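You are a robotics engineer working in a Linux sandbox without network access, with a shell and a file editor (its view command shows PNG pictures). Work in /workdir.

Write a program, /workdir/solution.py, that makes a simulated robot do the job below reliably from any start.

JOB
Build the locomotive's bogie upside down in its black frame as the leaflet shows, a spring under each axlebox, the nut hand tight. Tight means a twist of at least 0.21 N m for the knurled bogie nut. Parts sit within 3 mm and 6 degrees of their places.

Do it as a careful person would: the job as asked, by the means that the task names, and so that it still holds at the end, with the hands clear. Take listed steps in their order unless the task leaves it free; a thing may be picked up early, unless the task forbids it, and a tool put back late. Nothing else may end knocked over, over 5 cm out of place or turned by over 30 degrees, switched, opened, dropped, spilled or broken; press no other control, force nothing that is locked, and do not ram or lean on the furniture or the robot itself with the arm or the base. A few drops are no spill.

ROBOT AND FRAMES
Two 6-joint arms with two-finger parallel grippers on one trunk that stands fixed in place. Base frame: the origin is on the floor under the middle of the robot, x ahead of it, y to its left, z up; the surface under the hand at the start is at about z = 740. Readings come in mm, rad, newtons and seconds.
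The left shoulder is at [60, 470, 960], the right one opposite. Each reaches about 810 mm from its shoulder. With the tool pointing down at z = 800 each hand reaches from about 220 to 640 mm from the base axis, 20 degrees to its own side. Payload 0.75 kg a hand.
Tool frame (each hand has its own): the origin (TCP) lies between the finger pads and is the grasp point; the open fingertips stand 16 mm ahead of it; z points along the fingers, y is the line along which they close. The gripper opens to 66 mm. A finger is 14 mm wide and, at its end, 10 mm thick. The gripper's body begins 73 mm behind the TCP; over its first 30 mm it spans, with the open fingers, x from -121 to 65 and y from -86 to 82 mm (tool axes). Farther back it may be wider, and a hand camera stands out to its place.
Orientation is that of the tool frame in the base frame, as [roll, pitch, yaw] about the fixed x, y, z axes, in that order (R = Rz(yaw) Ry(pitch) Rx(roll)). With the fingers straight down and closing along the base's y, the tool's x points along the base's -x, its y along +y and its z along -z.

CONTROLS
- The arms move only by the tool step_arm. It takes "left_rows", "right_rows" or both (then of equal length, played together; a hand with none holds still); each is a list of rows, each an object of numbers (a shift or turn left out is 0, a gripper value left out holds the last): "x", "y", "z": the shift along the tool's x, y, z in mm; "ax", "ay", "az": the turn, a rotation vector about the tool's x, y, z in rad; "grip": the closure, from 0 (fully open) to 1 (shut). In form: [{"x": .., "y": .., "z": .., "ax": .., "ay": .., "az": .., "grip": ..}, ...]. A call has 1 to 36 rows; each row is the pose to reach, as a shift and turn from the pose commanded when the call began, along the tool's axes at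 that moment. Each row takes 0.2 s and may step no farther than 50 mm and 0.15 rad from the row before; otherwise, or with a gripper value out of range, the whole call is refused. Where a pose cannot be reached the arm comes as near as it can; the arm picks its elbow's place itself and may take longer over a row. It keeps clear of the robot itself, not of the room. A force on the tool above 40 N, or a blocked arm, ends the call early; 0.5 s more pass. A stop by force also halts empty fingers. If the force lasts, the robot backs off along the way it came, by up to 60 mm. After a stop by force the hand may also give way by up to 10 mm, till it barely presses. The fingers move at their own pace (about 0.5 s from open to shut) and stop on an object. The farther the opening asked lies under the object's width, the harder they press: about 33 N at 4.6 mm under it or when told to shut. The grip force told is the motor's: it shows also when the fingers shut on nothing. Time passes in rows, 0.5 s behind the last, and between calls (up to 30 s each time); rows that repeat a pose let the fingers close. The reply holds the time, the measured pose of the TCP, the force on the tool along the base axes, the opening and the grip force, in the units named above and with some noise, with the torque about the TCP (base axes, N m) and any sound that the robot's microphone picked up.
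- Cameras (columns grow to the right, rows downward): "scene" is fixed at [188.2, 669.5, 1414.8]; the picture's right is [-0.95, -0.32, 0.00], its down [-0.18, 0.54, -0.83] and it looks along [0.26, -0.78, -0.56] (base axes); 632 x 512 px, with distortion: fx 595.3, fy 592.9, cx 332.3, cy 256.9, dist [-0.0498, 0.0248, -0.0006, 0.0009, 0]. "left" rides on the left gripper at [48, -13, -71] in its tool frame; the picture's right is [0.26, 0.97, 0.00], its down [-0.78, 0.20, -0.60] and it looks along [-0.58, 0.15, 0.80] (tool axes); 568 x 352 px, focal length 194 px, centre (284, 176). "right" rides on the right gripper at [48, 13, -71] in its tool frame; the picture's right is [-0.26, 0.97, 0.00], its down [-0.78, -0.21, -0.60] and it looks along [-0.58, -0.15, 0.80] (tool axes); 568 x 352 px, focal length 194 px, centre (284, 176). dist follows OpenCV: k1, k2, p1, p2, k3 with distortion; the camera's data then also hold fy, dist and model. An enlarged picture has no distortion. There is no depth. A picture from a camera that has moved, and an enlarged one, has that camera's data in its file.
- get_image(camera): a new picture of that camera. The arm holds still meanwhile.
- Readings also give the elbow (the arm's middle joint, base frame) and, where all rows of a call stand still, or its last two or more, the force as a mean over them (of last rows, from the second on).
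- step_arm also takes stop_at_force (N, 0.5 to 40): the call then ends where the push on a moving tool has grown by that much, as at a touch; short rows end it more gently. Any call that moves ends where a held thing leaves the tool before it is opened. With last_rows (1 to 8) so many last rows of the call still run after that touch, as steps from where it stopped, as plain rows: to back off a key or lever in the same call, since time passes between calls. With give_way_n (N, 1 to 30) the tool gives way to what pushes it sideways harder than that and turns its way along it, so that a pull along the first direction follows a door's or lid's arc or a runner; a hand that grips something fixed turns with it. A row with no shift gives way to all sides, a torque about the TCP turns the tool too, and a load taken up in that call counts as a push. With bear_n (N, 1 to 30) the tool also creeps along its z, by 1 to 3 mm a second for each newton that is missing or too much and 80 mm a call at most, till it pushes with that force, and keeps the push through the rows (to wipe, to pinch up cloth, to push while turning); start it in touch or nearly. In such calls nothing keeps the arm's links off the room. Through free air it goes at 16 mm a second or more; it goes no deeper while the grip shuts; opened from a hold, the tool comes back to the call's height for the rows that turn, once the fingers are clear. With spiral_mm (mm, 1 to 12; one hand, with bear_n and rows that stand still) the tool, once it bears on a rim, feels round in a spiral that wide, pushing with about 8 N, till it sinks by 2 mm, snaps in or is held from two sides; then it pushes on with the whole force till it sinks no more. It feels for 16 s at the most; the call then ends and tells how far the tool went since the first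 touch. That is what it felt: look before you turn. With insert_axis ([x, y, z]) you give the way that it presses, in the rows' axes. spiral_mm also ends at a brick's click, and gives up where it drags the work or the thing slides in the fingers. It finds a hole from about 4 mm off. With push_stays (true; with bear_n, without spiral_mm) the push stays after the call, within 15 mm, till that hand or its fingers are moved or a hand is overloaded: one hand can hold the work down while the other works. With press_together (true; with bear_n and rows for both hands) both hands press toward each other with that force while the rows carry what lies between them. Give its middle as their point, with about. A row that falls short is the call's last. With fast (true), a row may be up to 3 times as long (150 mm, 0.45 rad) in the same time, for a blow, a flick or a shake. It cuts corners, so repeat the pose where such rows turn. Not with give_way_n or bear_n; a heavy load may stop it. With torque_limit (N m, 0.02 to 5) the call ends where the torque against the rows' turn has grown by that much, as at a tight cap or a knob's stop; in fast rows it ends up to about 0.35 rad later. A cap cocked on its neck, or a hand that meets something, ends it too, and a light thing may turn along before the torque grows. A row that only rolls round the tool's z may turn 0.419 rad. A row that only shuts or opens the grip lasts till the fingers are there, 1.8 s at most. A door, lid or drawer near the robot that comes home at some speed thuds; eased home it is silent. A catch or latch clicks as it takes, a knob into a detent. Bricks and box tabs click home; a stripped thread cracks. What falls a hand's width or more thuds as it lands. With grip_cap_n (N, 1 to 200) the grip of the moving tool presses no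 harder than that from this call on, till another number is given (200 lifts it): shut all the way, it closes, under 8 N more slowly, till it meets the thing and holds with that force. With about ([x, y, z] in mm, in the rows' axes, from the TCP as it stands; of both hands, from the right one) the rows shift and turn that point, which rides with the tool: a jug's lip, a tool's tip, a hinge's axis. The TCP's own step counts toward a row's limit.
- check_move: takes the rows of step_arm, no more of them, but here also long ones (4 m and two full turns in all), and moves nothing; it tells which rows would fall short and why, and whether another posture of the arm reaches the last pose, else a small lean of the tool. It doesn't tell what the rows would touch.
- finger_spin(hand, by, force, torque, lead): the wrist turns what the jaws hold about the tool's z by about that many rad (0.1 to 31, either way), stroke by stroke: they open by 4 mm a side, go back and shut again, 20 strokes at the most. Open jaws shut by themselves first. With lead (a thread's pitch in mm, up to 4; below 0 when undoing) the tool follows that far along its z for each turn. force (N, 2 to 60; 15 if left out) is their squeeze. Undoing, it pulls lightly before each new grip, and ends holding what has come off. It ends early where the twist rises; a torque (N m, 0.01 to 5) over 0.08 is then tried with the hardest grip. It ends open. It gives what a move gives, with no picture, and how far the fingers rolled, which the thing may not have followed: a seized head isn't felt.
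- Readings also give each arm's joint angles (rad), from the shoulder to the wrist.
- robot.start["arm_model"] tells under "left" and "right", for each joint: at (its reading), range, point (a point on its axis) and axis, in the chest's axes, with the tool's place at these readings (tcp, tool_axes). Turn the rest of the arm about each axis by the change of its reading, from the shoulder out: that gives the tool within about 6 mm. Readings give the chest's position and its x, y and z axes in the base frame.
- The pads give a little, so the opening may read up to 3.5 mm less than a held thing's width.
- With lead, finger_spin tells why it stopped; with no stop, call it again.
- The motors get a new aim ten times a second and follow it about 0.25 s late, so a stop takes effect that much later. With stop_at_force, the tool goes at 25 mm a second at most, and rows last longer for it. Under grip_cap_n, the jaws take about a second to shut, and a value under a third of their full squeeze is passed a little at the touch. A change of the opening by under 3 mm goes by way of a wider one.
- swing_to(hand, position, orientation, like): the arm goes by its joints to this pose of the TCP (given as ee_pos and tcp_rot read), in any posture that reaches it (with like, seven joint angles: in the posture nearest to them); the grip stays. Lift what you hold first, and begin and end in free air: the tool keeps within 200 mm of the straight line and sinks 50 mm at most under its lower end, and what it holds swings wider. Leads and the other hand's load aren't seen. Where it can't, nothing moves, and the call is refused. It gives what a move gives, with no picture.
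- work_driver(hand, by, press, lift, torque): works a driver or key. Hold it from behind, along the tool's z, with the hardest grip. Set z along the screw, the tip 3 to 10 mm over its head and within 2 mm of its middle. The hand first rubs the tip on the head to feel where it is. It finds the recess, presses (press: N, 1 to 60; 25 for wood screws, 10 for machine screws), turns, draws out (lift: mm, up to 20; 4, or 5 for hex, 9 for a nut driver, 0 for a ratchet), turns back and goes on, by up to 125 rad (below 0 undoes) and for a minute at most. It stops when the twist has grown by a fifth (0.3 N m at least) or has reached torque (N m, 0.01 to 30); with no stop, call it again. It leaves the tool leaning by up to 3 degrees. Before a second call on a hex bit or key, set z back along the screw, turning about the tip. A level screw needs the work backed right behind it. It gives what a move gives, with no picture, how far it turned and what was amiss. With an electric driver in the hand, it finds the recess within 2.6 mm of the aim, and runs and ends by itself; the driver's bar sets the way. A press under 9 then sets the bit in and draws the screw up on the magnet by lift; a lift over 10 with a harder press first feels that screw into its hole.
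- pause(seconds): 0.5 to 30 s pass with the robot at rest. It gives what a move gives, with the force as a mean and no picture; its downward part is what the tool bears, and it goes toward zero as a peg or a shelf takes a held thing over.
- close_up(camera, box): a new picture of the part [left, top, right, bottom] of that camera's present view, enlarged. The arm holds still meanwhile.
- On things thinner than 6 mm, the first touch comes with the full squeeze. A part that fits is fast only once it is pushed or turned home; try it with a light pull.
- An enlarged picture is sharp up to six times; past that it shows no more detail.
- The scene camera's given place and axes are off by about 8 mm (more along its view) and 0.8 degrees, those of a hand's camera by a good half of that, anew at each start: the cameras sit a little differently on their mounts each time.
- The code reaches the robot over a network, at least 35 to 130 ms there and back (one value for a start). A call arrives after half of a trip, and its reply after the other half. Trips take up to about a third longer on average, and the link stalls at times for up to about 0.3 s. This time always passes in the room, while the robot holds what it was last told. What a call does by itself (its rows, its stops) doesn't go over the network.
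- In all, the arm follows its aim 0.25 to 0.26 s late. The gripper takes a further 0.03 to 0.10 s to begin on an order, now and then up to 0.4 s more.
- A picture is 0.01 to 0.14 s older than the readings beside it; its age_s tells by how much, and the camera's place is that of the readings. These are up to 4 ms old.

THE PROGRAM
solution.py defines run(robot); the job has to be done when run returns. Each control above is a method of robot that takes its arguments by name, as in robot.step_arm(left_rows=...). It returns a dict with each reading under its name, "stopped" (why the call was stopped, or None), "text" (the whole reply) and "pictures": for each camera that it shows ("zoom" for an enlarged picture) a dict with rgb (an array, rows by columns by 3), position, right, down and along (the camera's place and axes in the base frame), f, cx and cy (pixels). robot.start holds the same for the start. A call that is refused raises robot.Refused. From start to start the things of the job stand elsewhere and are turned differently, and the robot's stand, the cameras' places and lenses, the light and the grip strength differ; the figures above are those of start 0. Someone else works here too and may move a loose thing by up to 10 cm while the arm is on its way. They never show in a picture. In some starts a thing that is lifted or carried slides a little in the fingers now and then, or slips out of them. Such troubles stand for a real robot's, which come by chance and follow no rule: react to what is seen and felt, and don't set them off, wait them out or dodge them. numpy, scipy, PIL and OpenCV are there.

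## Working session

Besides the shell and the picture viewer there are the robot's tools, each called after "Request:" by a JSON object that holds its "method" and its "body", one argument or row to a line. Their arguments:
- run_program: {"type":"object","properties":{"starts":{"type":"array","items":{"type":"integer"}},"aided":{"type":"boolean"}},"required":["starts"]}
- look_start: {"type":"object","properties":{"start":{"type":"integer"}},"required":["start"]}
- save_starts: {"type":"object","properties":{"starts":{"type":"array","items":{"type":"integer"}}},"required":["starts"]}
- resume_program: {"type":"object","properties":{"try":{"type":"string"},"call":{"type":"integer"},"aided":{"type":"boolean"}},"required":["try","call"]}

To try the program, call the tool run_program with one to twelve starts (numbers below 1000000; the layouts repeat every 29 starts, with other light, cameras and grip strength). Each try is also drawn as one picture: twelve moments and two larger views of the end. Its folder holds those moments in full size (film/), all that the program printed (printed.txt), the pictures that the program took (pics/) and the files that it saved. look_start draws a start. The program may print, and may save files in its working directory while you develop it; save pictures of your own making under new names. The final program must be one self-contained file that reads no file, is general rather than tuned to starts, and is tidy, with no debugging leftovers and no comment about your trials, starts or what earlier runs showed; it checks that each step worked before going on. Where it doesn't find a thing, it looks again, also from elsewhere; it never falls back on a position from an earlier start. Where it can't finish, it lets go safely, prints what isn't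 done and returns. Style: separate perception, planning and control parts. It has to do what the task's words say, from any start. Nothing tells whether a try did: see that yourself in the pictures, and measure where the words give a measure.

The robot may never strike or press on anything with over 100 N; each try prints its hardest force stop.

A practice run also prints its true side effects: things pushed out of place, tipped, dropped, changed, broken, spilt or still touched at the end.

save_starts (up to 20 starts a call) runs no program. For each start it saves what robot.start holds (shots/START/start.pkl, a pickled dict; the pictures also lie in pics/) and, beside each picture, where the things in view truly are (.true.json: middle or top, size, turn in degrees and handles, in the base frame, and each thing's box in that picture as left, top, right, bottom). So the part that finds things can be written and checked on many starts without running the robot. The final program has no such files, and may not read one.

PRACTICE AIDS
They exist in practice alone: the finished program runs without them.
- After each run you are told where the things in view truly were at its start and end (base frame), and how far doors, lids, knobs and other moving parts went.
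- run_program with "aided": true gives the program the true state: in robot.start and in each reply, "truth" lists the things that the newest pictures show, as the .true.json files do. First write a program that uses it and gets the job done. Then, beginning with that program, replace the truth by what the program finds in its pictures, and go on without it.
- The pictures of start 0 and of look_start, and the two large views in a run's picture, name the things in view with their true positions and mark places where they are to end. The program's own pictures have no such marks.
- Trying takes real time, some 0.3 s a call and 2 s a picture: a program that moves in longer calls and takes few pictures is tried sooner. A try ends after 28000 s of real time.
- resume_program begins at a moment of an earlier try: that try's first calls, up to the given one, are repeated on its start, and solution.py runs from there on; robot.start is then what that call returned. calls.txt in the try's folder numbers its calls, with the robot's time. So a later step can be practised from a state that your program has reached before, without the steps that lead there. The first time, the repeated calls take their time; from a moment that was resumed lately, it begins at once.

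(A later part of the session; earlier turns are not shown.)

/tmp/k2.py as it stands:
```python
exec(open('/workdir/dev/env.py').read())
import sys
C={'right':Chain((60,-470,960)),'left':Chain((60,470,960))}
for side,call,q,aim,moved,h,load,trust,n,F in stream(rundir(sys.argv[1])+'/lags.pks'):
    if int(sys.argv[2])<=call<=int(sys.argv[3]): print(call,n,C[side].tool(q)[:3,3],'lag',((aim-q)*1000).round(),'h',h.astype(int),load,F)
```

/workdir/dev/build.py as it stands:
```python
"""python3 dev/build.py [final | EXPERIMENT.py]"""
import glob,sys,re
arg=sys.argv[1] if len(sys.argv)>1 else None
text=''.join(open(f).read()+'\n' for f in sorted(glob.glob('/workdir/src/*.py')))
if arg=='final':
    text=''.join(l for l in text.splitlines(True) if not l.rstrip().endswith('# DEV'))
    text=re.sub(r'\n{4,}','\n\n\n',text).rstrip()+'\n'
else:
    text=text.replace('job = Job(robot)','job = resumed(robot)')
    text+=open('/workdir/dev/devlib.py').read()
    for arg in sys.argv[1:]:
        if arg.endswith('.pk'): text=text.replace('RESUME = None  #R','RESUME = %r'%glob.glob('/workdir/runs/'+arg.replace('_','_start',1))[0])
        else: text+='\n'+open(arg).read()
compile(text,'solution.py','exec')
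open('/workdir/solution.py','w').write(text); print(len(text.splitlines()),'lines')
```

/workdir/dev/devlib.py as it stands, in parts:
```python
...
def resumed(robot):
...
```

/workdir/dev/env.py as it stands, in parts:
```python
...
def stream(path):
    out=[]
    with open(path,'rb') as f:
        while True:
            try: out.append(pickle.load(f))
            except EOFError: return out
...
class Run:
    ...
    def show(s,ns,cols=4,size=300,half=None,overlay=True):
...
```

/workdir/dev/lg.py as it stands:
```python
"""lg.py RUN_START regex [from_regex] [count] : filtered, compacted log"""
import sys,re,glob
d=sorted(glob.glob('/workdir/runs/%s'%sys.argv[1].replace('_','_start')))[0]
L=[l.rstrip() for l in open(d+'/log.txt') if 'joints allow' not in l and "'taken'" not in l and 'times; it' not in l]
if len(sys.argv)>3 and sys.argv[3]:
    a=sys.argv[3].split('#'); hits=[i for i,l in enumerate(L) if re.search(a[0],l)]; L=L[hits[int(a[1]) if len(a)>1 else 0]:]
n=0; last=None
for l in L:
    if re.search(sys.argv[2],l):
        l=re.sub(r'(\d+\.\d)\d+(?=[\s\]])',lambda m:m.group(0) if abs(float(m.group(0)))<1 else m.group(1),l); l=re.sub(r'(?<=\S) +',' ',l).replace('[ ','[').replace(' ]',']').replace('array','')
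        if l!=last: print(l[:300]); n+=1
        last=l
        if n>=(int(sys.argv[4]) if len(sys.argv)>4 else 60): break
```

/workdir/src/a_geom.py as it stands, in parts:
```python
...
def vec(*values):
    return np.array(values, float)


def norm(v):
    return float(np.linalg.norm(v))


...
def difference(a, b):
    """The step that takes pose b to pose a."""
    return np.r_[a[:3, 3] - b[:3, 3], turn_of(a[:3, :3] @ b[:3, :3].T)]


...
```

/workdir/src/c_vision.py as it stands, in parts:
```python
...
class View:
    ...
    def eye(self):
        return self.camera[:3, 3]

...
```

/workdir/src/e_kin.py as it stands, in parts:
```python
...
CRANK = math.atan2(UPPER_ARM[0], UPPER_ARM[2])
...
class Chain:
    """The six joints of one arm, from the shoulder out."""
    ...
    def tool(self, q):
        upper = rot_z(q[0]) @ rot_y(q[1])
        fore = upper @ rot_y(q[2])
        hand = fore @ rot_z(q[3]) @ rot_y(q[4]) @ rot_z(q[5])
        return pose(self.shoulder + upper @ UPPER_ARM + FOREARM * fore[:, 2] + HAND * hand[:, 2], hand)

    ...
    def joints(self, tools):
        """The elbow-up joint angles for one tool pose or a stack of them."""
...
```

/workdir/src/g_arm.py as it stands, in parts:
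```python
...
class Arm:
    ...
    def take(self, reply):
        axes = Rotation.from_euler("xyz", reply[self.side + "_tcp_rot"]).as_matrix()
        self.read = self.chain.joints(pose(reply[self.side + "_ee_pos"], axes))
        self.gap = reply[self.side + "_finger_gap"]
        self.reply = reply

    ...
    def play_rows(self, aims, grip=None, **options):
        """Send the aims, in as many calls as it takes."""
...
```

```bash
cd /workdir && python3 /tmp/k2.py 030_10 636 720; python3 dev/lg.py 030_10 '!!|rows|PLAN|TROUBLE|heave|grip' '' 90 | grep -v 'None {}'; cat runs/030_start10/calls.txt | sed -n '640,700p' | cut -c1-220
```

```text
637 18 [ 315.8 -469.8 1015.2] lag [  5.   2. -13. -13.  13.   7.] h [-1 -1  1 -1  1 -1] 0.0 [8.8, 0.6, 1.8]
638 22 [540.4  69.1 870. ] lag [-2.  2. -8.  9.  0. -6.] h [-1  1 -1 -1 -1 -1] 0.0 [-12.1, 7.9, 0.8]
641 8 [542.8  68.9 802.9] lag [ -2.   4.  -1.   1. -10.   0.] h [-1  1 -1 -1 -1  1] 0.0 [-11.5, 8.0, 3.1]
642 2 [544.2  63.2 800.3] lag [ -2.   1.   8.   3. -13.   0.] h [-1  1 -1 -1 -1  1] 0.0 [-6.3, 4.4, 2.9]
643 2 [542.1  64.4 793.2] lag [ 4. -2.  9.  2. -7.  1.] h [ 1  1 -1 -1  1  1] 0.0 [-12.6, 7.2, 3.7]
644 2 [544.2  64.5 791.6] lag [ 3.  3.  8.  5. -8.  5.] h [ 1  1 -1 -1 -1  1] 0.0 [-1.4, 0.9, 3.3]
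645 2 [543.1  65.3 790. ] lag [ 2.  3.  7.  5. -6.  6.] h [ 1  1 -1 -1  1  1] 0.0 [0.0, -0.6, 1.5]
649 2 [543.2  64.5 796.7] lag [  3. -48.   4.  -6.  -6.   9.] h [ 1 -1 -1 -1  1  1] 4.2 [8.2, -5.9, -13.0]
650 2 [542.8  64.7 797.9] lag [  2. -49.   4.  -5.  -3.   7.] h [ 1 -1 -1 -1  1  1] 4.2 [10.8, -7.7, -12.8]
651 4 [545.   64.6 813.1] lag [  2. -47.  -3.  -1.  -4.   4.] h [ 1 -1 -1  1  1 -1] 4.2 [9.6, -7.6, -12.1]
654 6 [535.2  71.9 865.6] lag [ -1. -34. -24.   3.  13. -10.] h [-1 -1 -1  1  1 -1] 4.2 [5.0, -3.9, -12.7]
655 22 [446.7  50.5 818.4] lag [ 0.  7. -4. -4.  7. -0.] h [-1  1  1  1 -1  1] 4.2 [0.7, -1.1, 0.5]
657 4 [444.9  51.7 797.1] lag [ -0.   1.  -3. -13.   8.   3.] h [-1  1  1 -1 -1  1] 4.2 [-6.8, 7.6, -1.0]
658 2 [445.   51.3 794. ] lag [ -2.   3.  -0. -12.   4.   4.] h [-1  1  1 -1 -1  1] 4.2 [0.7, -0.5, 1.2]
659 2 [444.4  51.6 791.4] lag [ -2.   9.  -9. -13.  12.   5.] h [-1  1  1 -1 -1  1] 4.2 [0.9, 0.7, 2.6]
660 2 [444.4  51.4 791.2] lag [ -3.   7. -10. -11.   8.   4.] h [-1  1  1 -1 -1  1] 4.2 [-4.0, 5.3, 1.9]
661 2 [444.5  51.3 791.2] lag [ -3.   7.  -9. -11.   5.   4.] h [-1  1  1 -1 -1  1] 4.2 [-6.8, 8.2, 0.5]
662 2 [444.5  51.3 791.1] lag [ -4.   7.  -9. -11.   5.   4.] h [-1  1  1 -1 -1  1] 4.2 [-6.2, 7.8, 1.8]
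665 5 [444.5  51.  809. ] lag [  2. -18. -12.  -6.  19.  -1.] h [ 1 -1 -1 -1  1  1] 0.0 [8.4, -9.3, -7.0]
667 25 [ 316.   471.  1014.3] lag [-14.   2. -16.  22.  23. -20.] h [ 1 -1  1  1  1 -1] 0.0 [8.3, -0.7, 1.2]
668 27 [432.9  45.6 865.3] lag [-1.  1. -9.  5. -6. -7.] h [ 1  1 -1 -1 -1 -1] 0.0 [-6.9, -13.1, 2.6]
671 8 [435.8  46.9 800.5] lag [ -4.   1. -10.   5.   2.  -9.] h [-1  1 -1 -1 -1 -1] 0.0 [-7.4, -12.8, 3.5]
672 2 [440.4  48.6 798.9] lag [ -5.   3.  -3.   7.  -6. -11.] h [-1  1 -1 -1 -1 -1] 0.0 [-3.0, -4.9, 4.1]
673 2 [439.8  47.1 791.7] lag [ -5.  -2.  -4.  12.  -4. -14.] h [-1  1 -1 -1 -1 -1] 0.0 [-8.3, -11.5, 4.8]
677 2 [440.7  45.9 793.9] lag [  1. -56.  -9.  12.   6. -18.] h [ 1 -1 -1 -1  1 -1] 4.2 [11.1, 17.3, -15.6]
678 2 [439.   45.3 793.8] lag [  1. -63.  -8.   8.  -2.  -9.] h [ 1 -1 -1 -1  1 -1] 4.2 [11.4, 17.3, -17.4]
679 2 [438.6  47.2 794.7] lag [  1. -69.  -7.   1.  -9.  -5.] h [ 1 -1 -1 -1 -1 -1] 4.2 [15.2, 24.4, -19.6]
PLAN wheel set left table [549.0 63.4 791.4] [448. 48. 788.6] cost 1.8 lean [30.8 7.5] 13.0 27.0 22.0 [-0. -0. 6.] t 817.6 cpu 7.3
      rows 636 left 2 None [312.5 469.6 1018.1] 39.2
      rows 637 right 18 None [318.3 -471.1 1018.0] 45.3
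      rows 638 left 22 None [544.5 70.2 874.9] 39.2
      rows 640 left 2 None [544.7 69.8 875.1] 27.4
      rows 641 left 8 None [547.6 70.0 808.0] 27.4
      rows 642 left 2 None [549.1 64.4 805.4] 27.4
      rows 643 left 2 None [547.0 65.5 798.3] 27.4
      rows 644 left 2 None [549.2 65.7 796.7] 27.4
      rows 645 left 2 None [548.1 66.5 795.1] 27.4
      rows 646 left 2 None [547.8 65.6 795.3] 12.7
  grip 0.04 12.7 13.0 [-0.71 -0.59 0.25 -0.05 -0.38 0.23]
      rows 647 left 2 None [547.6 65.8 795.4] 12.7
      rows 648 left 2 None [550.9 65.2 798.1] 12.7
      rows 649 left 2 None [548.1 65.6 801.8] 12.7
    heave [-0.51 0.2 2.5] [8.2, -5.9, -13.0]
      rows 650 left 2 None [547.7 65.8 803.0] 12.7
    heave [-0.1 0.01 1.3] [10.8, -7.7, -12.8]
      rows 651 left 4 None [549.7 65.6 818.2] 12.7
  !! 652 step_arm stopped in row 5 (left hand): the force on the tool passed its limit at 40 N (the readings are from after the stop); the commanded pose is now the measured one {}
      rows 652 left 23 stopped in row 5 (left hand): the force on the tool passed its limit at 40 N (the readings are from after the stop); the commanded pose is now the measured one [542.8 67.3 838.3] 12.7
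  !! 653 step_arm stopped in row 9 (left hand): the force on the tool passed its limit at 40 N (the readings are from after the stop); the commanded pose is now the measured one {}
      rows 653 left 9 stopped in row 9 (left hand): the force on the tool passed its limit at 40 N (the readings are from after the stop); the commanded pose is now the measured one [539.3 71.2 843.9] 12.7
TROUBLE stopped in row 9 (left hand): the force on the tool passed its limit at 40 N (the readings are from after the stop); the commanded pose is now the measured one
      rows 654 left 6 None [539.0 72.1 870.5] 12.7
      rows 655 left 22 None [449.0 49.0 821.5] 12.7
      rows 657 left 4 None [448.4 50.3 800.4] 12.7
      rows 658 left 2 None [448.5 49.9 797.3] 12.7
      rows 659 left 2 None [448. 50.2 794.7] 12.7
      rows 660 left 2 None [448.0 50.0 794.5] 12.7
      rows 661 left 2 None [448.1 49.9 794.5] 12.7
      rows 662 left 2 None [448.1 49.9 794.4] 12.7
      rows 663 left 2 None [448.7 49.1 793.7] 12.7
      rows 664 left 2 None [448.4 48.4 793.4] 21.2
      rows 665 left 5 None [448.0 49.6 812.3] 21.2
PLAN wheel set right seat [449.0 47.7 788.6] [476.3 -344.7 784.9] cost 1.0 lean [33.2 14.6] 13.0 27.0 22.0 [0. -0. 6.] t 876.4 cpu 9.5
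      rows 666 right 2 None [316.1 -471.8 1017.9] 39.0
      rows 667 left 25 None [317.7 468.6 1013.9] 21.2
      rows 668 right 27 None [436.9 45.3 866.8] 39.0
      rows 670 right 2 None [435.2 46.4 866.1] 27.4
      rows 671 right 8 None [438.2 47.2 801.0] 27.4
      rows 672 right 2 None [442.8 48.9 799.4] 27.4
      rows 673 right 2 None [442.2 47.4 792.2] 27.4
      rows 674 right 2 None [442.4 47.4 791.8] 12.5
  grip 0.56 12.5 13.0 [0.7 -0.75 0.16 0.76 -0.55 0.1]
      rows 675 right 2 None [442.5 47.5 791.9] 12.5
      rows 676 right 2 None [443.8 49.7 795.3] 12.4
      rows 677 right 2 None [443.1 46.2 794.4] 12.4
    heave [-0.58 1.3 6.4] [11.1, 17.3, -15.6]
      rows 678 right 2 None [441.4 45.6 794.3] 12.4
    heave [1.1 1.9 6.5] [11.4, 17.3, -17.4]
      rows 679 right 2 None [441.0 47.5 795.2] 12.4
    heave [1.5 0. 5.6] [15.2, 24.4, -19.6]
  !! 680 step_arm stopped in row 2 (right hand): the force on the tool passed its limit at 40 N (the readings are from after the stop); the commanded pose is now the measured one {}
      rows 680 right 2 stopped in row 2 (right hand): the force on the tool passed its limit at 40 N (the readings are from after the stop); the commanded pose is now the measured one [441.0 46.0 794.5] 12.4
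TROUBLE stopped in row 2 (right hand): the force on the tool passed its limit at 40 N (the readings are from after the stop); the commanded pose is now the measured one
  !! 681 step_arm stopped in row 3 (right hand): the force on the tool passed its limit at 40 N (the readings are from after the stop); the commanded pose is now the measured one {}
      rows 681 right 6 stopped in row 3 (right hand): the force on the tool passed its limit at 40 N (the readings are from after the stop); the commanded pose is now the measured one [438.8 45.5 792.8] 12.4
640 883.3 s step_arm
641 885.6 s step_arm
642 886.6 s step_arm
643 887.7 s step_arm
644 888.7 s step_arm
645 889.9 s step_arm
646 891.1 s step_arm
647 892.1 s step_arm
648 893.2 s step_arm
649 894.2 s step_arm
650 895.3 s step_arm
651 896.8 s step_arm
652 898.4 s step_arm
653 900.7 s step_arm
654 902.6 s step_arm
655 908.2 s step_arm
656 908.3 s close_up
657 910.3 s step_arm
658 911.4 s step_arm
659 912.4 s step_arm
660 913.5 s step_arm
661 914.5 s step_arm
662 915.5 s step_arm
663 916.6 s step_arm
664 918.5 s step_arm
665 920.1 s step_arm
666 921.6 s step_arm
667 927.3 s step_arm
668 933.4 s step_arm
669 933.6 s close_up
670 935.2 s step_arm
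671 937.5 s step_arm
672 938.5 s step_arm
673 939.5 s step_arm
674 940.8 s step_arm
675 941.9 s step_arm
676 942.9 s step_arm
677 944.0 s step_arm
678 945.0 s step_arm
679 946.0 s step_arm
680 947.3 s step_arm
681 948.5 s step_arm
```

```bash
cd /workdir && ls runs/030_start10/ runs/030_start10/film runs/030_start10/pics | head -60; cat dev/env.py
```

```text
runs/030_start10/:
calls.txt
film
film.png
fits.pks
lags.pks
log.txt
pics
printed.txt
solution.py
views.pks

runs/030_start10/film:
00_865s.png
01_865s.png
02_865s.png
03_911s.png
04_911s.png
05_911s.png
06_911s.png
07_911s.png
08_911s.png
09_949s.png
10_949s.png
11_949s.png

runs/030_start10/pics:
690_zoom.json
690_zoom.png
694_zoom.json
694_zoom.png
711_zoom.json
711_zoom.png
725_zoom.json
725_zoom.png
import glob as _g
for _f in sorted(_g.glob('/workdir/src/*.py')): exec(compile(open(_f).read(),_f,'exec'))
for _f in ('devlib','dv','plot','truth'): exec(open('/workdir/dev/%s.py'%_f).read().split("if __name__")[0])
def log(*a): print(*[round(float(x),2) if isinstance(x,(float,np.floating)) else x for x in a])
def load(run):
    d=pickle.load(open(sorted(glob.glob(f'/workdir/runs/{run}*'))[0]+'/views.pkl','rb')); V=[]
    for e in d['views']:
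        v=View(e['picture'],e['camera']); v.__dict__.update({k:e[k] for k in e if k not in('camera',)}); V.append(v)
    return V,d
def bright(rgb,g=0.7): return np.clip(255*(rgb/255.)**g,0,255).astype(np.uint8)
class FakeRobot:
    def __init__(s,n): s.start=pickle.load(open(f'/workdir/shots/{n}/start.pkl','rb'))
def arms_of(n):
    r=FakeRobot(n); return {s:Arm(r,s) for s in ('left','right')}
def greyed(v):
    g=np.stack(np.meshgrid(np.arange(0,568,4),np.arange(0,352,4)),-1).reshape(-1,2)
    seen=v.sees(v.eye+300*v.rays(g),-5); im=bright(v.rgb).copy()
    for u,w in g[~seen]: im[w,u]=(255,0,0)
    return im
def calibrated8():
    V,d=load('008'); A=arms_of(0); vals,th=pickle.load(open('/workdir/dev/cal8.pkl','rb'))
    for a,v in zip(A.values(),vals): a.offsets,a.mount=v[:6].copy(),nudged(a.nominal_mount,v[6:])
    for v in V: A[v.side].orient(v)
    return V,flat_pose(*th['board'])
def ortho(v,P,x0,x1,y0,y1,z,res):
    X,Y=np.meshgrid(np.arange(x0,x1,res),np.arange(y1,y0,-res)); pts=apply(P,np.dstack([X,Y,X*0+z]))
    im=cv2.remap(bright(v.rgb),*v.project(pts).astype(np.float32).transpose(2,0,1),cv2.INTER_CUBIC)
    for x in np.arange(math.ceil(x0/20)*20,x1,20): u=int((x-x0)/res); cv2.line(im,(u,0),(u,6),(255,0,0)); cv2.putText(im,'%d'%x,(u-10,28),0,0.35,(255,0,0))
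    for y in np.arange(math.ceil(y0/20)*20,y1,20): u=int((y1-y)/res); cv2.line(im,(0,u),(6,u),(255,0,0)); cv2.putText(im,'%d'%y,(8,u+4),0,0.35,(255,0,0))
    return im
def survey(n):
    """calibrated views of run 017, truth moved into the calibrated frame"""
    V,d=load('017_start%d'%n); A=arms_of(n)
    for a,v in zip(A.values(),d['cal']): a.offsets,a.mount=v[:6].copy(),nudged(a.nominal_mount,v[6:])
    for v in V: A[v.side].orient(v)
    B=flat_pose(*d['things']['board']); T=d['truth']; c=[t for t in T if t['name']=='bogie parts board'][0]['centre']
    M=B@inverse(flat_pose(c[0],c[1],0))
    for t in T+[v.tag for v in V if isinstance(v.tag,dict)]: t['p']=apply(M,t['centre'])
    return V,B,T,A
SURVEYS=(1,3,4,6,7,10,12,13)
KIND={'bogie frame':FRAME,'bogie spring':SPRING,'bronze axlebox':AXLEBOX,'wheel set':WHEEL_SET,'keep plate':KEEP_PLATE,'thick washer':WASHER,'knurled bogie nut':NUT}
def stream(path):
    out=[]
    with open(path,'rb') as f:
        while True:
            try: out.append(pickle.load(f))
            except EOFError: return out
def rundir(run): return sorted(_g.glob('/workdir/runs/%s'%run.replace('_','_start')))[0]
BYNAME={k.name:k for k in LARGE+SMALL}
class Run:
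    def __init__(s,run):
        s.d=rundir(run); s.raw={e['n']:e for e in stream(s.d+'/views.pks')}
        s.fits=stream(s.d+'/fits.pks') if os.path.exists(s.d+'/fits.pks') else []
    def view(s,n):
        e=s.raw[n]; v=View({**e['picture'],'rgb':cv2.imdecode(e['picture']['rgb'],1)},e['camera'])
        v.__dict__.update({k:e[k] for k in('tool','joints','gap','side','n')}); v.screens=[(fingers(round(v.gap)),v.tool,0.8)]; return v
    def job(s,k=-1): return load_job(sorted(_g.glob(s.d+'/job_*.pk'))[k])
    def show(s,ns,cols=4,size=300,half=None,overlay=True):
        ims=[];lab=[]
        for n in ns:
            v=s.view(n); F=[f for f in s.fits if f[0]==n]
            if half and F: v=v.cut(F[0][2][:3,3],half,0.01)
            k=size/v.size[0]
            ims.append(draw(v,[(BYNAME[f[1]].shape,f[2]) for f in F] if overlay else [],k,0.7)); lab.append('%d %s'%(n,' '.join('%.2f'%f[3] for f in F)))
        tile(ims,cols,labels=lab)
```

View /workdir/runs/030_start10/film/11_949s.png

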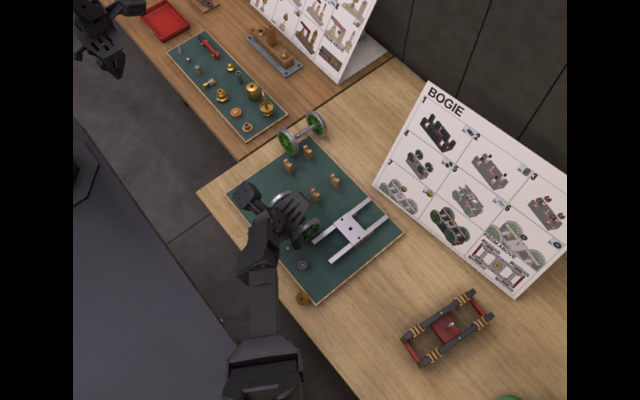

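```bash
cd /workdir && cat > /tmp/v1.py <<'E'
exec(open('/workdir/dev/env.py').read())
R=Run('030_10'); print(list(R.raw))
R.show(list(R.raw),cols=2,size=560)
E
python3 /tmp/v1.py
```

```text
[1, 2, 3]
```

View /tmp/a.png

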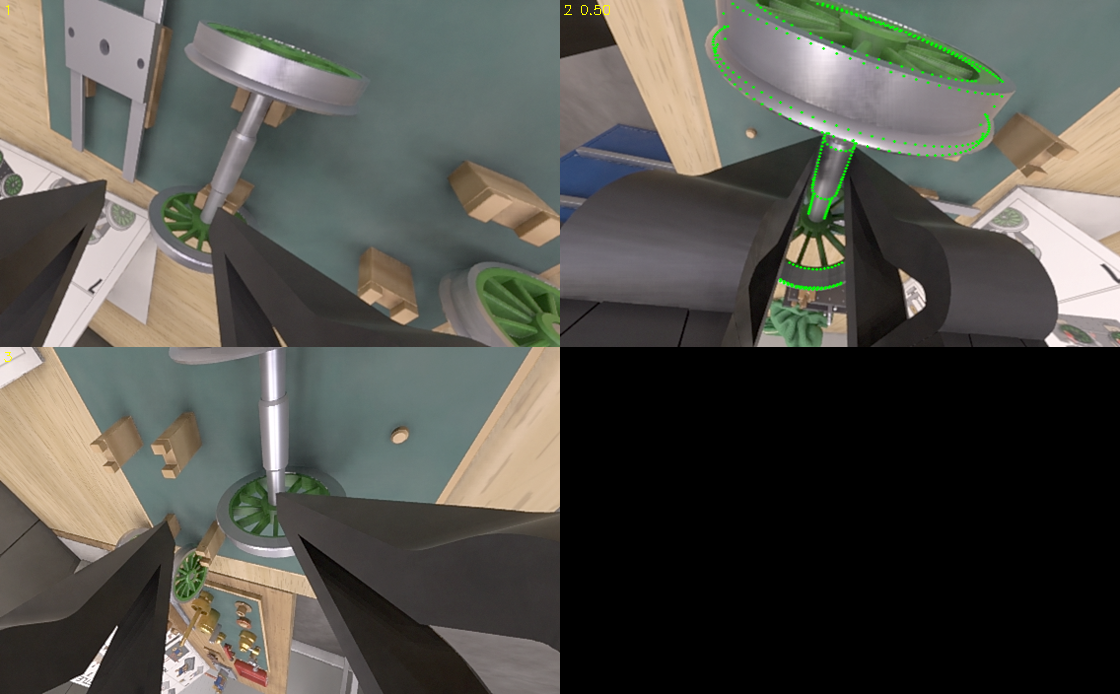

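```bash
cd /workdir && cat > /tmp/k3.py <<'E'
exec(open('/workdir/dev/env.py').read())
import glob
C=Chain((60,-470,960))
def jac(q):
    T=C.tool(q); J=np.zeros((6,6))
    for i in range(6):
        d=difference(C.tool(q+1e-5*np.eye(6)[i]),T)/1e-5; J[:,i]=np.r_[d[:3]/1000,d[3:]]
    return J
D=[]
for f in sorted(glob.glob('/workdir/runs/*/lags.pks')):
    for e in stream(f): D.append((f.split('/')[3],)+e)
print(len(D), sorted({d[0] for d in D}))
for side in ('left','right'):
  A=[];B=[];I=[]
  for run,s,call,q,aim,moved,h,load,trust,n,F in D:
    if s!=side: continue
    G=np.linalg.inv(jac(q)).T[:3]; J=jac(q)
    lag=aim-q
    cols=[-G[:,i]*lag[i] for i in range(6)]
    u=math.sin(q[1]+CRANK); f=math.sin(q[1]+q[2]); hz=np.hypot(*C.tool(q)[:2,2])
    cols+= [G[:,1],G[:,2],G[:,1]*J[2,1],G[:,1]*J[2,2],G[:,1]*J[2,4],G[:,2]*J[2,2],G[:,2]*J[2,4],G[:,4]*J[2,4],G[:,3]*J[2,3]]
    A.append(np.array(cols).T); B.append(F); I.append((run,call,load,q,lag))
  A=np.array(A);B=np.array(B)
  x=np.linalg.lstsq(A.reshape(-1,A.shape[2]),B.ravel(),rcond=None)[0]
  r=B-A@x
  print(side,len(B),x,'rms',np.sqrt((r**2).mean()))
  for i,(run,call,load,q,lag) in enumerate(I):
    if run.startswith('030') and load: print(call,q,(lag*1000).round(),B[i],A[i]@x)
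E
python3 /tmp/k3.py
```

```text
70 ['026_start10', '027_start10', '028_start10', '029_start10', '030_start10']
left 44 [  25.83  128.09   31.89 -275.33 -112.15  -25.57   12.74  -13.99   16.25   10.35 -131.32  -51.96  -60.47  -97.13  -78.22] rms 3.4867464325947024
649 [-0.6   0.94  1.04 -0.46  0.81 -0.35] [  3. -48.   4.  -6.  -6.   9.] [  8.2  -5.9 -13. ] [ 10.37  -4.88 -12.51]
650 [-0.6   0.93  1.04 -0.46  0.81 -0.35] [  2. -49.   4.  -5.  -3.   7.] [ 10.8  -7.7 -12.8] [ 12.59  -6.42 -11.9 ]
651 [-0.6   0.91  1.03 -0.44  0.84 -0.37] [  2. -47.  -3.  -1.  -4.   4.] [  9.6  -7.6 -12.1] [  9.7   -5.58 -10.87]
654 [-0.6   0.84  0.97 -0.36  1.03 -0.46] [ -1. -34. -24.   3.  13. -10.] [  5.   -3.9 -12.7] [ 4.43 -2.29 -4.53]
655 [-0.8   0.87  1.   -0.07  1.19  0.8 ] [ 0.  7. -4. -4.  7. -0.] [ 0.7 -1.1  0.5] [-4.7   5.27  0.67]
657 [-0.8   0.9   1.02 -0.07  1.15  0.79] [ -0.   1.  -3. -13.   8.   3.] [-6.8  7.6 -1. ] [-0.48  1.6   0.08]
658 [-0.8   0.91  1.02 -0.07  1.15  0.79] [ -2.   3.  -0. -12.   4.   4.] [ 0.7 -0.5  1.2] [-2.03  3.23 -0.43]
659 [-0.8   0.91  1.03 -0.07  1.14  0.79] [ -2.   9.  -9. -13.  12.   5.] [0.9 0.7 2.6] [-2.45  3.99  2.46]
660 [-0.8   0.91  1.03 -0.07  1.13  0.79] [ -3.   7. -10. -11.   8.   4.] [-4.   5.3  1.9] [-3.65  5.08  1.09]
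661 [-0.8   0.91  1.03 -0.07  1.14  0.79] [ -3.   7.  -9. -11.   5.   4.] [-6.8  8.2  0.5] [-4.06  5.48  0.42]
662 [-0.8   0.91  1.03 -0.07  1.14  0.79] [ -4.   7.  -9. -11.   5.   4.] [-6.2  7.8  1.8] [-3.97  5.42  0.4 ]
right 26 [109.51 135.86  97.95  27.74 -44.93 -58.74  30.14  12.69  18.36  75.39  34.48  47.89  76.43 115.38 108.49] rms 3.100887266505821
677 [ 1.02  0.92  1.12 -0.48  0.64 -0.33] [  1. -56.  -9.  12.   6. -18.] [ 11.1  17.3 -15.6] [ 11.71  14.03 -11.2 ]
678 [ 1.02  0.92  1.12 -0.48  0.65 -0.34] [  1. -63.  -8.   8.  -2.  -9.] [ 11.4  17.3 -17.4] [ 12.04  16.46 -14.06]
679 [ 1.02  0.92  1.12 -0.47  0.64 -0.34] [  1. -69.  -7.   1.  -9.  -5.] [ 15.2  24.4 -19.6] [ 13.4   18.9  -15.98]
```

```bash
cd /workdir && cat dev/e_lift.py | head -40; cat > dev/e_id.py <<'E'
def run(robot):
    job = resumed(robot); arm = job.left
    arm.take(robot.start)
    L = []
    with open('/workdir/runs/030_start10/lags.pks','rb') as f:
        while True:
            try: L.append(pickle.load(f))
            except EOFError: break
    aim = [e for e in L if e[1] == 651][0][3].copy()
    arm.aim = arm.chain.tool(aim)
    out = []
    def go(tag, d, n, rows=1):
        nonlocal aim
        for _ in range(n):
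            new = aim + np.array(d) / 1000
            try:
                arm.play_rows([arm.chain.tool(aim + (new - aim) * (k + 1) / rows) for k in range(rows)]); aim = new; st = None
            except Stopped as s:
                aim = arm.chain.joints(arm.aim); st = str(s)[:18]
            out.append((tag, aim.copy(), arm.read.copy(), arm.reply['left_force'], arm.reply['left_torque'], st))
    go('J2up', [0, -5, 0, 0, 0, 0], 14)
    go('J3up', [0, 0, -4, 0, 0, 0], 12)
    go('J2up', [0, -5, 0, 0, 0, 0], 8)
    go('J3dn', [0, 0, 4, 0, 0, 0], 14)
    go('J2dn', [0, 6, 0, 0, 0, 0], 12)
    go('J2up', [0, -6, 0, 0, 0, 0], 14)
    go('both', [0, -4, 4, 0, 0, 0], 10)
    go('J5', [0, 0, 0, 0, 5, 0], 6)
    go('J5', [0, 0, 0, 0, -5, 0], 10)
    go('J4', [0, 0, 0, 6, 0, 0], 6)
    go('J4', [0, 0, 0, -6, 0, 0], 10)
    go('J1', [4, 0, 0, 0, 0, 0], 4)
    go('J1', [-4, 0, 0, 0, 0, 0], 6)
    pickle.dump(out, open('id.pk', 'wb'))
E
python3 dev/build.py 020_10/job_0635.pk dev/e_id.py
```

```text
def run(robot):
    job = resumed(robot); S = job.stock; arm = job.left
    move = job.choose(job.seats[8]); job.pick_up(move)
    def show(tag): print(tag, arm.tool[:3, 3], arm.reply["left_force"], "lag", ((arm.chain.joints(arm.aim) - arm.read) * 1000).round(0), arm.heading[1:3])
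    load = apply(inverse(move.grasp), move.part.kind.shape.vertices)
    way = S.room(move.part).route(arm.chain, arm.tool, raised(move.goal @ move.grasp, 25), arm.gap, load)
    print(np.array(way)[:10, :3, 3].round(0).tolist())
    try:
        for k in range(4): arm.go_straight(raised(arm.tool, 15), 40); show("up")
        inward = -rot_z(arm.chain.bearing(arm.tool[:3, 3]))[:, 0]
        for speed in (30, 60, 90, 130, 170):
            for s in (1, -1): arm.go_straight(shifted(arm.tool, s * 80 * inward), speed); show(speed * s)
    except Trouble as t: show(str(t)[:20])
2567 lines
```

Request:
{"method": "resume_program", "body": {
  "try": "030_start10",
  "call": 651,
  "aided": true
}}

```text
start 10: the program ran to its end; ended at 1004 s after 126 calls; force stops 0; side effects: bg wheels1 is still touched; picture: runs/031_start10/film.png
truly, at the start (base frame, mm): bogie frame middle [523.0, -347.0, 779.0], turned -12.0 degrees; bogie spring middle [514.0, 219.0, 757.0], turned 65.0 degrees; bronze axlebox middle [467.0, -126.0, 761.0], turned -25.0 degrees; bogie spring middle [379.0, 62.0, 757.0], turned -115.0 degrees; bronze axlebox middle [447.0, 199.0, 761.0], turned 52.0 degrees; bogie spring middle [326.0, 95.0, 747.0], turned 71.0 degrees; bronze axlebox middle [477.0, -175.0, 751.0], turned 144.0 degrees; bogie spring middle [413.0, -165.0, 747.0], turned -15.0 degrees; bronze axlebox middle [349.0, -168.0, 751.0], turned 1.0 degrees; wheel set middle [598.0, 220.0, 783.0], turned 90.0 degrees; wheel set middle [545.0, 64.0, 791.0], turned -90.0 degrees; keep plate middle [525.0, -50.0, 764.0], turned 0.0 degrees; thick washer middle [387.0, -45.0, 760.0], turned -90.0 degrees; knurled bogie nut middle [342.0, -104.0, 752.0],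 turned 3.0 degrees; bogie parts board middle [487.0, 45.0, 766.0], turned -90.0 degrees; bogie leaflet middle [766.0, -187.0, 873.0], turned -83.0 degrees
truly, at the end (base frame, mm): bogie frame middle [533.0, -351.0, 779.0], turned -8.0 degrees; bronze axlebox middle [588.0, -389.0, 779.0], turned -8.0 degrees; bronze axlebox middle [596.0, -330.0, 779.0], turned -9.0 degrees; bronze axlebox middle [477.0, -314.0, 779.0], turned 172.0 degrees; bronze axlebox middle [469.0, -373.0, 779.0], turned -8.0 degrees; wheel set middle [598.0, 220.0, 783.0], turned 90.0 degrees; wheel set middle [552.0, 56.0, 915.0], turned -89.0 degrees; keep plate middle [525.0, -50.0, 764.0], turned 0.0 degrees; thick washer middle [387.0, -45.0, 760.0], turned -90.0 degrees; knurled bogie nut middle [342.0, -104.0, 752.0], turned 3.0 degrees; bogie parts board middle [487.0, 45.0, 766.0], turned -90.0 degrees; whistle bowl middle [577.0, 345.0, 799.0], turned -90.0 degrees; whistle disc middle [509.0, 343.0, 758.0], turned -90.0 degrees; bogie leaflet middle [766.0, -187.0, 873.0], turned -83.0 degrees; green t-shirt middle [507.0, -609.0, 773.0]; copper washer middle [513.0, 400.0, 759.0], turned -90.0 degrees
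```

```bash
cd /workdir && cat > /tmp/k4.py <<'E'
exec(open('/workdir/dev/env.py').read())
C=Chain((60,470,960))
def jac(q):
    J=np.zeros((6,6)); T=C.tool(q)
    for i in range(6):
        U=C.tool(q+1e-5*np.eye(6)[i]); J[:,i]=np.r_[(U[:3,3]-T[:3,3])/1000,Rotation.from_matrix(U[:3,:3]@T[:3,:3].T).as_rotvec()]/1e-5
    return J
O=pickle.load(open('/workdir/runs/031_start10/id.pk','rb'))
q0=O[0][2]
for i,(tag,aim,q,F,T,st) in enumerate(O):
    tau=jac(q).T@np.r_[F,T]
    if tag in('J2up','J3up','J3dn','J2dn','both') or i%2: print(tag,'dq',((q-q0)*1000).round()[[1,2,4]].astype(int),'lag',((aim-q)*1000).round().astype(int),'tau',tau.round(1),'|F| %.0f'%norm(vec(*F)),st or '')
E
python3 /tmp/k4.py | sed 's/  */ /g'
```

```text
J2up dq [0 0 0] lag [ 2 -46 -2 -1 -6 3] tau [ 1. 5.5 0.3 0.6 -2. 0.1] |F| 18 
J2up dq [ 0 -6 9] lag [ 2 -50 4 -1 -15 5] tau [ 0.1 6.9 2.9 0.5 -0.3 -0. ] |F| 13 
J2up dq [-13 0 -2] lag [ 2 -43 -2 4 -4 1] tau [ 1.3 3.2 -2.9 0.1 -3.6 0. ] |F| 26 
J2up dq [-14 -1 2] lag [ 2 -47 -1 3 -8 3] tau [ 0.8 5.7 0.6 0.4 -1.8 -0. ] |F| 18 
J2up dq [-18 -2 6] lag [ 2 -48 1 -4 -12 5] tau [ 0.8 6.9 2.9 0.6 -0.4 -0. ] |F| 13 
J2up dq [-24 -2 5] lag [ 2 -47 0 -3 -10 4] tau [ 1.3 5. -0.9 0.5 -2.5 0.1] |F| 22 
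J2up dq [-35 2 -1] lag [ 2 -41 -4 1 -5 -1] tau [ 1.8 4.3 -2.5 0.3 -3.6 0.1] |F| 28 
J2up dq [-36 4 -2] lag [ 2 -45 -5 2 -4 -2] tau [ 1.1 4.7 -1.3 0.3 -3. 0. ] |F| 23 
J2up dq [-40 2 3] lag [ 1 -46 -4 3 -9 1] tau [ 1.8 4. -2.4 0.3 -3.4 0.1] |F| 26 
J2up dq [-43 1 4] lag [ 1 -48 -3 2 -9 1] tau [ 0.5 5.6 0.5 0.3 -1.8 -0. ] |F| 18 
J2up dq [-48 -1 9] lag [ -1 -48 -1 5 -15 -3] tau [ 0.6 7.6 3.4 0.8 -0.2 -0. ] |F| 14 
J2up dq [-53 -6 7] lag [ -1 -48 4 1 -13 0] tau [ 1.6 4. -2.2 0.4 -3.3 0.1] |F| 26 
J2up dq [-56 -2 10] lag [ 0 -49 0 -1 -16 5] tau [ 0.8 7. 2.7 0.6 -0.6 -0.1] |F| 14 
J2up dq [-65 -3 9] lag [ -1 -45 1 7 -15 -5] tau [ 1. 4.6 -1.2 0.3 -2.7 0.1] |F| 23 
J3up dq [-67 -4 4] lag [ -1 -43 -1 0 -10 -2] tau [ 1.7 4.4 -2. 0.2 -3.2 -0. ] |F| 26 
J3up dq [-68 -5 5] lag [ -1 -42 -5 -5 -10 5] tau [ 0.5 5.6 1.9 0.5 -0.6 -0. ] |F| 12 
J3up dq [-70 -4 1] lag [ -1 -41 -10 1 -6 -2] tau [ 0.5 6.7 2.8 0.6 -0.4 0. ] |F| 13 
J3up dq [-71 -10 3] lag [ -1 -40 -8 1 -9 -1] tau [ 0.7 5.1 1.3 0.6 -0.9 0.1] |F| 13 
J3up dq [-71 -20 9] lag [ -1 -40 -2 1 -15 -1] tau [-0.2 6.1 3.2 0.5 0.3 -0. ] |F| 10 
J3up dq [-72 -20 1] lag [ -1 -39 -6 1 -7 -1] tau [ 1.2 4.2 -1. 0.4 -2.4 0.1] |F| 20 
J3up dq [-72 -26 8] lag [ -1 -39 -4 -1 -13 5] tau [-0.4 6.5 3.7 0.5 0.5 0. ] |F| 11 
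J3up dq [-73 -26 3] lag [ -2 -38 -8 6 -9 -6] tau [ 0.8 4.5 0.3 0.4 -1.4 0.1] |F| 16 
J3up dq [-73 -32 6] lag [ -1 -38 -6 4 -12 -4] tau [ 0.2 6.3 3.7 0.6 0.5 -0. ] |F| 10 
J3up dq [-73 -47 11] lag [ -1 -38 5 3 -17 0] tau [ 0.1 4.1 0.9 0.3 -0.7 0. ] |F| 11 
J3up dq [-73 -47 8] lag [ -1 -38 1 3 -13 4] tau [ 0.3 5. 2.1 0.4 -0.2 -0. ] |F| 10 
J3up dq [-73 -49 7] lag [ -1 -38 -1 -2 -13 4] tau [ 0.4 4.1 0.1 0.3 -1.4 0. ] |F| 15 
J2up dq [-73 -48 8] lag [ -2 -43 -1 2 -13 0] tau [ 0.5 5.7 2.3 0.6 -0.4 0. ] |F| 11 
J2up dq [-75 -49 9] lag [ -1 -46 -1 5 -15 -6] tau [ 0.5 5.2 0.3 0.4 -1.6 0.1] |F| 18 
J2up dq [-75 -50 7] lag [ -2 -51 0 5 -13 -2] tau [ 0.8 6.3 1.7 0.5 -1. -0. ] |F| 15 
J2up dq [-80 -54 11] lag [ -1 -51 5 2 -17 5] tau [ 1.4 5.6 -0.2 0.3 -2.3 -0. ] |F| 22 
J2up dq [-90 -49 5] lag [ -2 -46 -1 2 -11 -2] tau [ 0.6 6.5 1.9 0.5 -1. -0. ] |F| 15 
J2up dq [-97 -50 4] lag [ -1 -44 0 -1 -9 3] tau [ 1.6 3.8 -2.3 0.1 -3.4 -0. ] |F| 26 
J2up dq [-102 -48 5] lag [ -2 -43 -2 5 -10 -5] tau [ 1.5 2.9 -3.2 0.1 -3.8 0.1] |F| 28 
J2up dq [-102 -53 14] lag [ -2 -49 3 4 -19 -1] tau [ 0.1 6.9 3.1 0.5 -0.2 -0. ] |F| 13 
J3dn dq [-104 -51 11] lag [ -2 -47 5 5 -16 -2] tau [ 1.5 4.3 -1.4 0.3 -2.8 0. ] |F| 23 
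J3dn dq [-107 -41 3] lag [ -3 -44 -1 7 -9 -7] tau [ 2.2 4.4 -2.5 0.4 -3.8 0.1] |F| 29 
J3dn dq [-109 -38 1] lag [ -2 -42 0 1 -6 5] tau [ 1.6 3.5 -1.9 0.1 -3.2 -0.1] |F| 22 
J3dn dq [-110 -36 1] lag [ -2 -41 2 -1 -7 6] tau [ 1.5 3.5 -2.5 0.1 -3.5 0. ] |F| 25 
J3dn dq [-110 -34 5] lag [ -3 -41 5 2 -10 3] tau [ 0.7 5.3 0.4 0.4 -1.8 0.1] |F| 17 
J3dn dq [-110 -31 5] lag [ -3 -40 6 2 -11 1] tau [ 0.8 3.7 -2.2 0.2 -3.2 0.1] |F| 24 
J3dn dq [-112 -20 3] lag [ -3 -39 -2 4 -9 -4] tau [ 1.5 3.5 -2.7 0.2 -3.6 0.1] |F| 27 
J3dn dq [-111 -15 6] lag [ -3 -40 -3 5 -11 -5] tau [ 0.9 5.4 0.4 0.4 -1.8 -0. ] |F| 17 
J3dn dq [-112 -12 4] lag [ -3 -39 -2 3 -9 -4] tau [ 1.8 3. -2.8 0.2 -3.4 0. ] |F| 25 
J3dn dq [-112 -11 5] lag [ -3 -39 1 3 -11 -4] tau [ 0.1 5.1 1. 0.3 -1.2 -0. ] |F| 14 
J3dn dq [-114 -8 3] lag [ -3 -37 3 3 -9 -7] tau [ 1.7 3.2 -2. 0.3 -2.8 0.1] |F| 22 
J3dn dq [-115 -3 2] lag [ -3 -36 1 -2 -8 6] tau [ 1.1 4.3 -0.3 0.3 -2. -0. ] |F| 16 
J3dn dq [-114 3 2] lag [ -2 -36 -1 -4 -7 7] tau [ 1.4 3. -2.5 0.2 -3.1 0.1] |F| 23 
J3dn dq [-115 4 1] lag [ -2 -36 2 -4 -7 7] tau [ 1.3 3.6 -1.8 0.2 -2.9 0.1] |F| 22 
J2dn dq [-116 7 3] lag [ -3 -29 -1 -3 -8 4] tau [ 0.1 4. 0.9 0.2 -0.9 -0. ] |F| 10 
J2dn dq [-117 7 3] lag [ -2 -22 -1 -4 -8 7] tau [ 0.8 2.2 -1.1 0.2 -1.7 0. ] |F| 14 
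J2dn dq [-117 9 1] lag [ -3 -16 -3 -1 -7 2] tau [-0.1 3.6 3.2 0.4 1.2 -0. ] |F| 8 
J2dn dq [-117 9 -1] lag [ -3 -10 -3 -2 -5 3] tau [ 0. 1.3 0.3 0.1 -0.1 0.1] |F| 4 
J2dn dq [-114 7 -1] lag [-2 -6 -1 -5 -5 6] tau [-0. 1.4 1.4 0.1 0.6 -0.1] |F| 3 
J2dn dq [-110 10 2] lag [-3 -5 -3 0 -8 5] tau [-0.5 2.7 4.4 0.6 2.5 0.1] |F| 14 
J2dn dq [-105 10 4] lag [ -3 -4 -4 -2 -10 5] tau [-1. 2.9 4.4 0.3 2.5 -0.1] |F| 14 
J2dn dq [-102 12 -1] lag [-3 -1 -6 -2 -5 3] tau [ 0. 0.5 -0. 0.1 -0.1 0.1] |F| 2 
J2dn dq [-96 14 -4] lag [-3 -1 -8 3 -2 0] tau [-0.6 1.3 2.4 0.3 1.4 0.1] |F| 9 
J2dn dq [-86 11 2] lag [-2 -4 -5 -1 -8 5] tau [-0.6 3.2 5.2 0.5 3. -0. ] |F| 17 
J2dn dq [-81 12 0] lag [-2 -3 -6 1 -6 2] tau [-1.4 3.2 5.4 0.6 3.2 0.1] |F| 18 
J2dn dq [-75 12 3] lag [-2 -4 -6 3 -8 1] tau [-0.6 3.5 4.9 0.5 2.8 -0. ] |F| 15 
J2up dq [-74 6 7] lag [ -2 -11 0 -1 -13 2] tau [-1.5 3.6 5.8 0.4 3.4 -0.1] |F| 19 
J2up dq [-73 4 11] lag [ -3 -18 3 1 -16 0] tau [-0.5 2.9 2.5 0.2 0.9 -0. ] |F| 6 
J2up dq [-74 6 7] lag [ -3 -23 0 0 -13 -3] tau [-0.1 3.4 2. 0.4 0.3 0. ] |F| 6 
J2up dq [-76 14 -5] lag [ -2 -27 -7 0 -1 -1] tau [ 1.1 2.8 -1.8 0.2 -2.5 0.1] |F| 19 
J2up dq [-74 9 3] lag [ -2 -35 -3 -1 -9 4] tau [ 0.5 5.6 3.1 0.6 0.3 -0. ] |F| 9 
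J2up dq [-76 9 3] lag [ -2 -39 -3 0 -9 2] tau [ 0.5 5.1 1.9 0.6 -0.4 0.1] |F| 10 
J2up dq [-76 6 5] lag [ -2 -45 0 2 -11 -1] tau [ 1.5 4.9 -0.8 0.5 -2.5 0.1] |F| 22 
J2up dq [-80 5 5] lag [ -2 -47 1 2 -11 0] tau [ 0.8 5.3 -0.1 0.3 -2.3 0. ] |F| 19 
J2up dq [-85 1 10] lag [ -2 -47 5 3 -15 0] tau [ 1.7 5. -0.8 0.6 -2.7 0.1] |F| 22 
J2up dq [-91 3 9] lag [ -2 -47 3 3 -15 -1] tau [ 0.5 5.1 -0.3 0.3 -2.2 0.1] |F| 20 
J2up dq [-98 3 9] lag [ -2 -47 3 3 -15 4] tau [ 1.7 5.1 -0.8 0.4 -2.5 -0. ] |F| 22 
J2up dq [-101 3 9] lag [ -3 -50 3 1 -15 2] tau [ 0.4 6. 1. 0.5 -1.5 0.1] |F| 17 
J2up dq [-112 5 5] lag [ -2 -45 2 3 -10 -2] tau [ 1.1 3.6 -2.3 0.2 -3.1 0.1] |F| 25 
J2up dq [-114 6 9] lag [ -2 -49 0 5 -15 -1] tau [ 0.3 7.2 2.8 0.5 -0.6 -0. ] |F| 14 
both dq [-116 4 11] lag [ -2 -51 6 3 -17 3] tau [ 1.2 7. 1.8 0.6 -1.3 -0.1] |F| 17 
both dq [-121 5 11] lag [ -2 -50 9 5 -17 1] tau [ 1.5 5.4 -0.1 0.4 -2.3 -0. ] |F| 19 
both dq [-127 7 10] lag [ -2 -48 11 3 -16 1] tau [ 1.6 5.1 -1.3 0.3 -3.2 -0. ] |F| 24 
both dq [-131 12 10] lag [ -2 -48 10 3 -16 1] tau [ 1.4 3.8 -2.7 0. -3.7 -0. ] |F| 26 
both dq [-134 14 11] lag [ -2 -48 12 3 -17 2] tau [ 1.5 3.8 -2.7 0.1 -3.7 -0. ] |F| 26 
both dq [-137 15 13] lag [ -3 -49 15 5 -19 0] tau [ 1.5 4.2 -2.3 0.2 -3.7 -0. ] |F| 26 
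both dq [-139 15 14] lag [ -3 -52 19 5 -20 1] tau [ 1.6 4.1 -2.5 0.1 -3.8 -0. ] |F| 26 
both dq [-146 23 12] lag [ -3 -49 15 4 -18 1] tau [ 1.9 4.1 -2.4 0.2 -3.7 -0. ] |F| 25 
both dq [-152 30 12] lag [ -2 -47 12 2 -18 2] tau [ 1.4 4.1 -2.8 0.1 -3.9 0. ] |F| 28 
both dq [-154 31 14] lag [ -2 -49 15 1 -20 3] tau [ 1. 4.6 -1.7 0.1 -3.3 -0. ] |F| 24 
J5 dq [-157 40 11] lag [ -3 -46 6 5 -7 0] tau [ 1.8 4.1 -2.4 0.3 -3.4 0. ] |F| 26 
J5 dq [-159 42 22] lag [ -2 -43 4 2 -7 2] tau [ 1.5 3.6 -2.4 0.3 -3.4 0.1] |F| 24 
J5 dq [-160 45 31] lag [ -2 -43 1 3 -6 1] tau [ 0.5 5.4 0.2 0.3 -2. -0. ] |F| 18 
J5 dq [-162 44 32] lag [ -2 -41 2 -5 -18 4] tau [ 0.8 6.2 2.7 0.6 -0.3 -0. ] |F| 12 
J5 dq [-163 46 20] lag [ -2 -40 0 -3 -16 4] tau [ 1. 4.9 0.2 0.5 -1.7 0.1] |F| 17 
J5 dq [-165 47 10] lag [ -2 -38 -1 0 -16 2] tau [ 0.9 5.1 1.4 0.4 -0.8 -0.1] |F| 12 
J5 dq [-164 44 -1] lag [ -3 -39 2 4 -15 1] tau [-0.1 5.8 2.1 0.4 -0.5 0. ] |F| 12 
J5 dq [-166 45 -15] lag [ -2 -37 1 -3 -11 4] tau [ 1.1 3.8 -1.4 0.3 -2.5 0.1] |F| 21 
J4 dq [-167 46 -14] lag [ -3 -36 0 4 -12 1] tau [ 1. 4.6 0.2 0.2 -1.4 -0.1] |F| 16 
J4 dq [-167 47 -17] lag [ -2 -35 0 6 -9 1] tau [ 1.2 3.8 -0.5 0.2 -1.7 -0.1] |F| 16 
J4 dq [-167 45 -13] lag [ -2 -36 1 4 -13 1] tau [ 0.5 5.5 2. 0.4 -0.5 -0.1] |F| 11 
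J4 dq [-170 48 -14] lag [ -3 -33 -2 3 -12 -5] tau [ 0.9 3.7 -0.6 0.3 -1.7 0.1] |F| 16 
J4 dq [-169 45 -10] lag [ -2 -34 1 -5 -16 1] tau [ 0.3 5.3 3.1 0.5 0.4 -0.1] |F| 9 
J4 dq [-170 48 -19] lag [ -2 -32 -2 0 -6 -1] tau [ 0.5 4.7 1.4 0.6 -0.8 0.1] |F| 11 
J4 dq [-170 45 -16] lag [ -3 -33 1 -2 -10 -1] tau [ 0.4 5. 1.8 0.5 -0.5 0.1] |F| 10 
J4 dq [-171 47 -16] lag [ -3 -31 -1 0 -10 -2] tau [ 0.1 4.8 1.8 0.5 -0.4 0.1] |F| 10 
J1 dq [-173 49 -17] lag [ 2 -30 -3 -1 -8 1] tau [-0. 3.5 -0.1 0.1 -1.2 0. ] |F| 13 
J1 dq [-173 47 -15] lag [ 1 -30 -1 0 -11 -3] tau [-0.6 4.7 2.7 0.3 0.4 -0. ] |F| 8 
J1 dq [-175 47 -12] lag [ -3 -28 -1 -4 -14 7] tau [ 1.2 4. 0.9 0.6 -0.9 0. ] |F| 10 
J1 dq [-174 46 -13] lag [ -6 -29 0 0 -13 -1] tau [ 0.4 3.7 0.7 0.4 -0.7 0.1] |F| 10 
J1 dq [-175 48 -19] lag [ -3 -28 -1 1 -7 3] tau [ 0.7 2.9 -0.6 0. -1.4 -0.1] |F| 13 
```

```bash
cd /workdir && python3 - <<'E'
s=open('dev/e_id.py').read()
s=s.replace("arm.reply['left_torque'], st))","arm.reply['left_torque'], st, {k: v for k, v in arm.reply.items() if k.startswith('left')}))")
a=s.index("    go('J2up', [0, -5, 0, 0, 0, 0], 14)"); b=s.index("    pickle.dump")
s=s[:a]+"""    go('J2up', [0, -5, 0, 0, 0, 0], 6)
    go('stay', [0, 0, 0, 0, 0, 0], 5)
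    go('J2up', [0, -5, 0, 0, 0, 0], 1)
    go('stay', [0, 0, 0, 0, 0, 0], 3)
    go('J2up', [0, -5, 0, 0, 0, 0], 1)
    go('stay', [0, 0, 0, 0, 0, 0], 3)
    go('J3up', [0, 0, -3, 0, 0, 0], 12)
    go('J2up', [0, -5, 0, 0, 0, 0], 8)
    go('J3dn', [0, 0, 3, 0, 0, 0], 14)
    go('both', [0, -4, 4, 0, 0, 0], 8)
    go('J5', [0, 0, 0, 0, 4, 0], 6)
    go('J5', [0, 0, 0, 0, -4, 0], 10)
"""+s[b:]
open('dev/e_id.py','w').write(s)
E
python3 dev/build.py 020_10/job_0635.pk dev/e_id.py
```

```text
2566 lines
```

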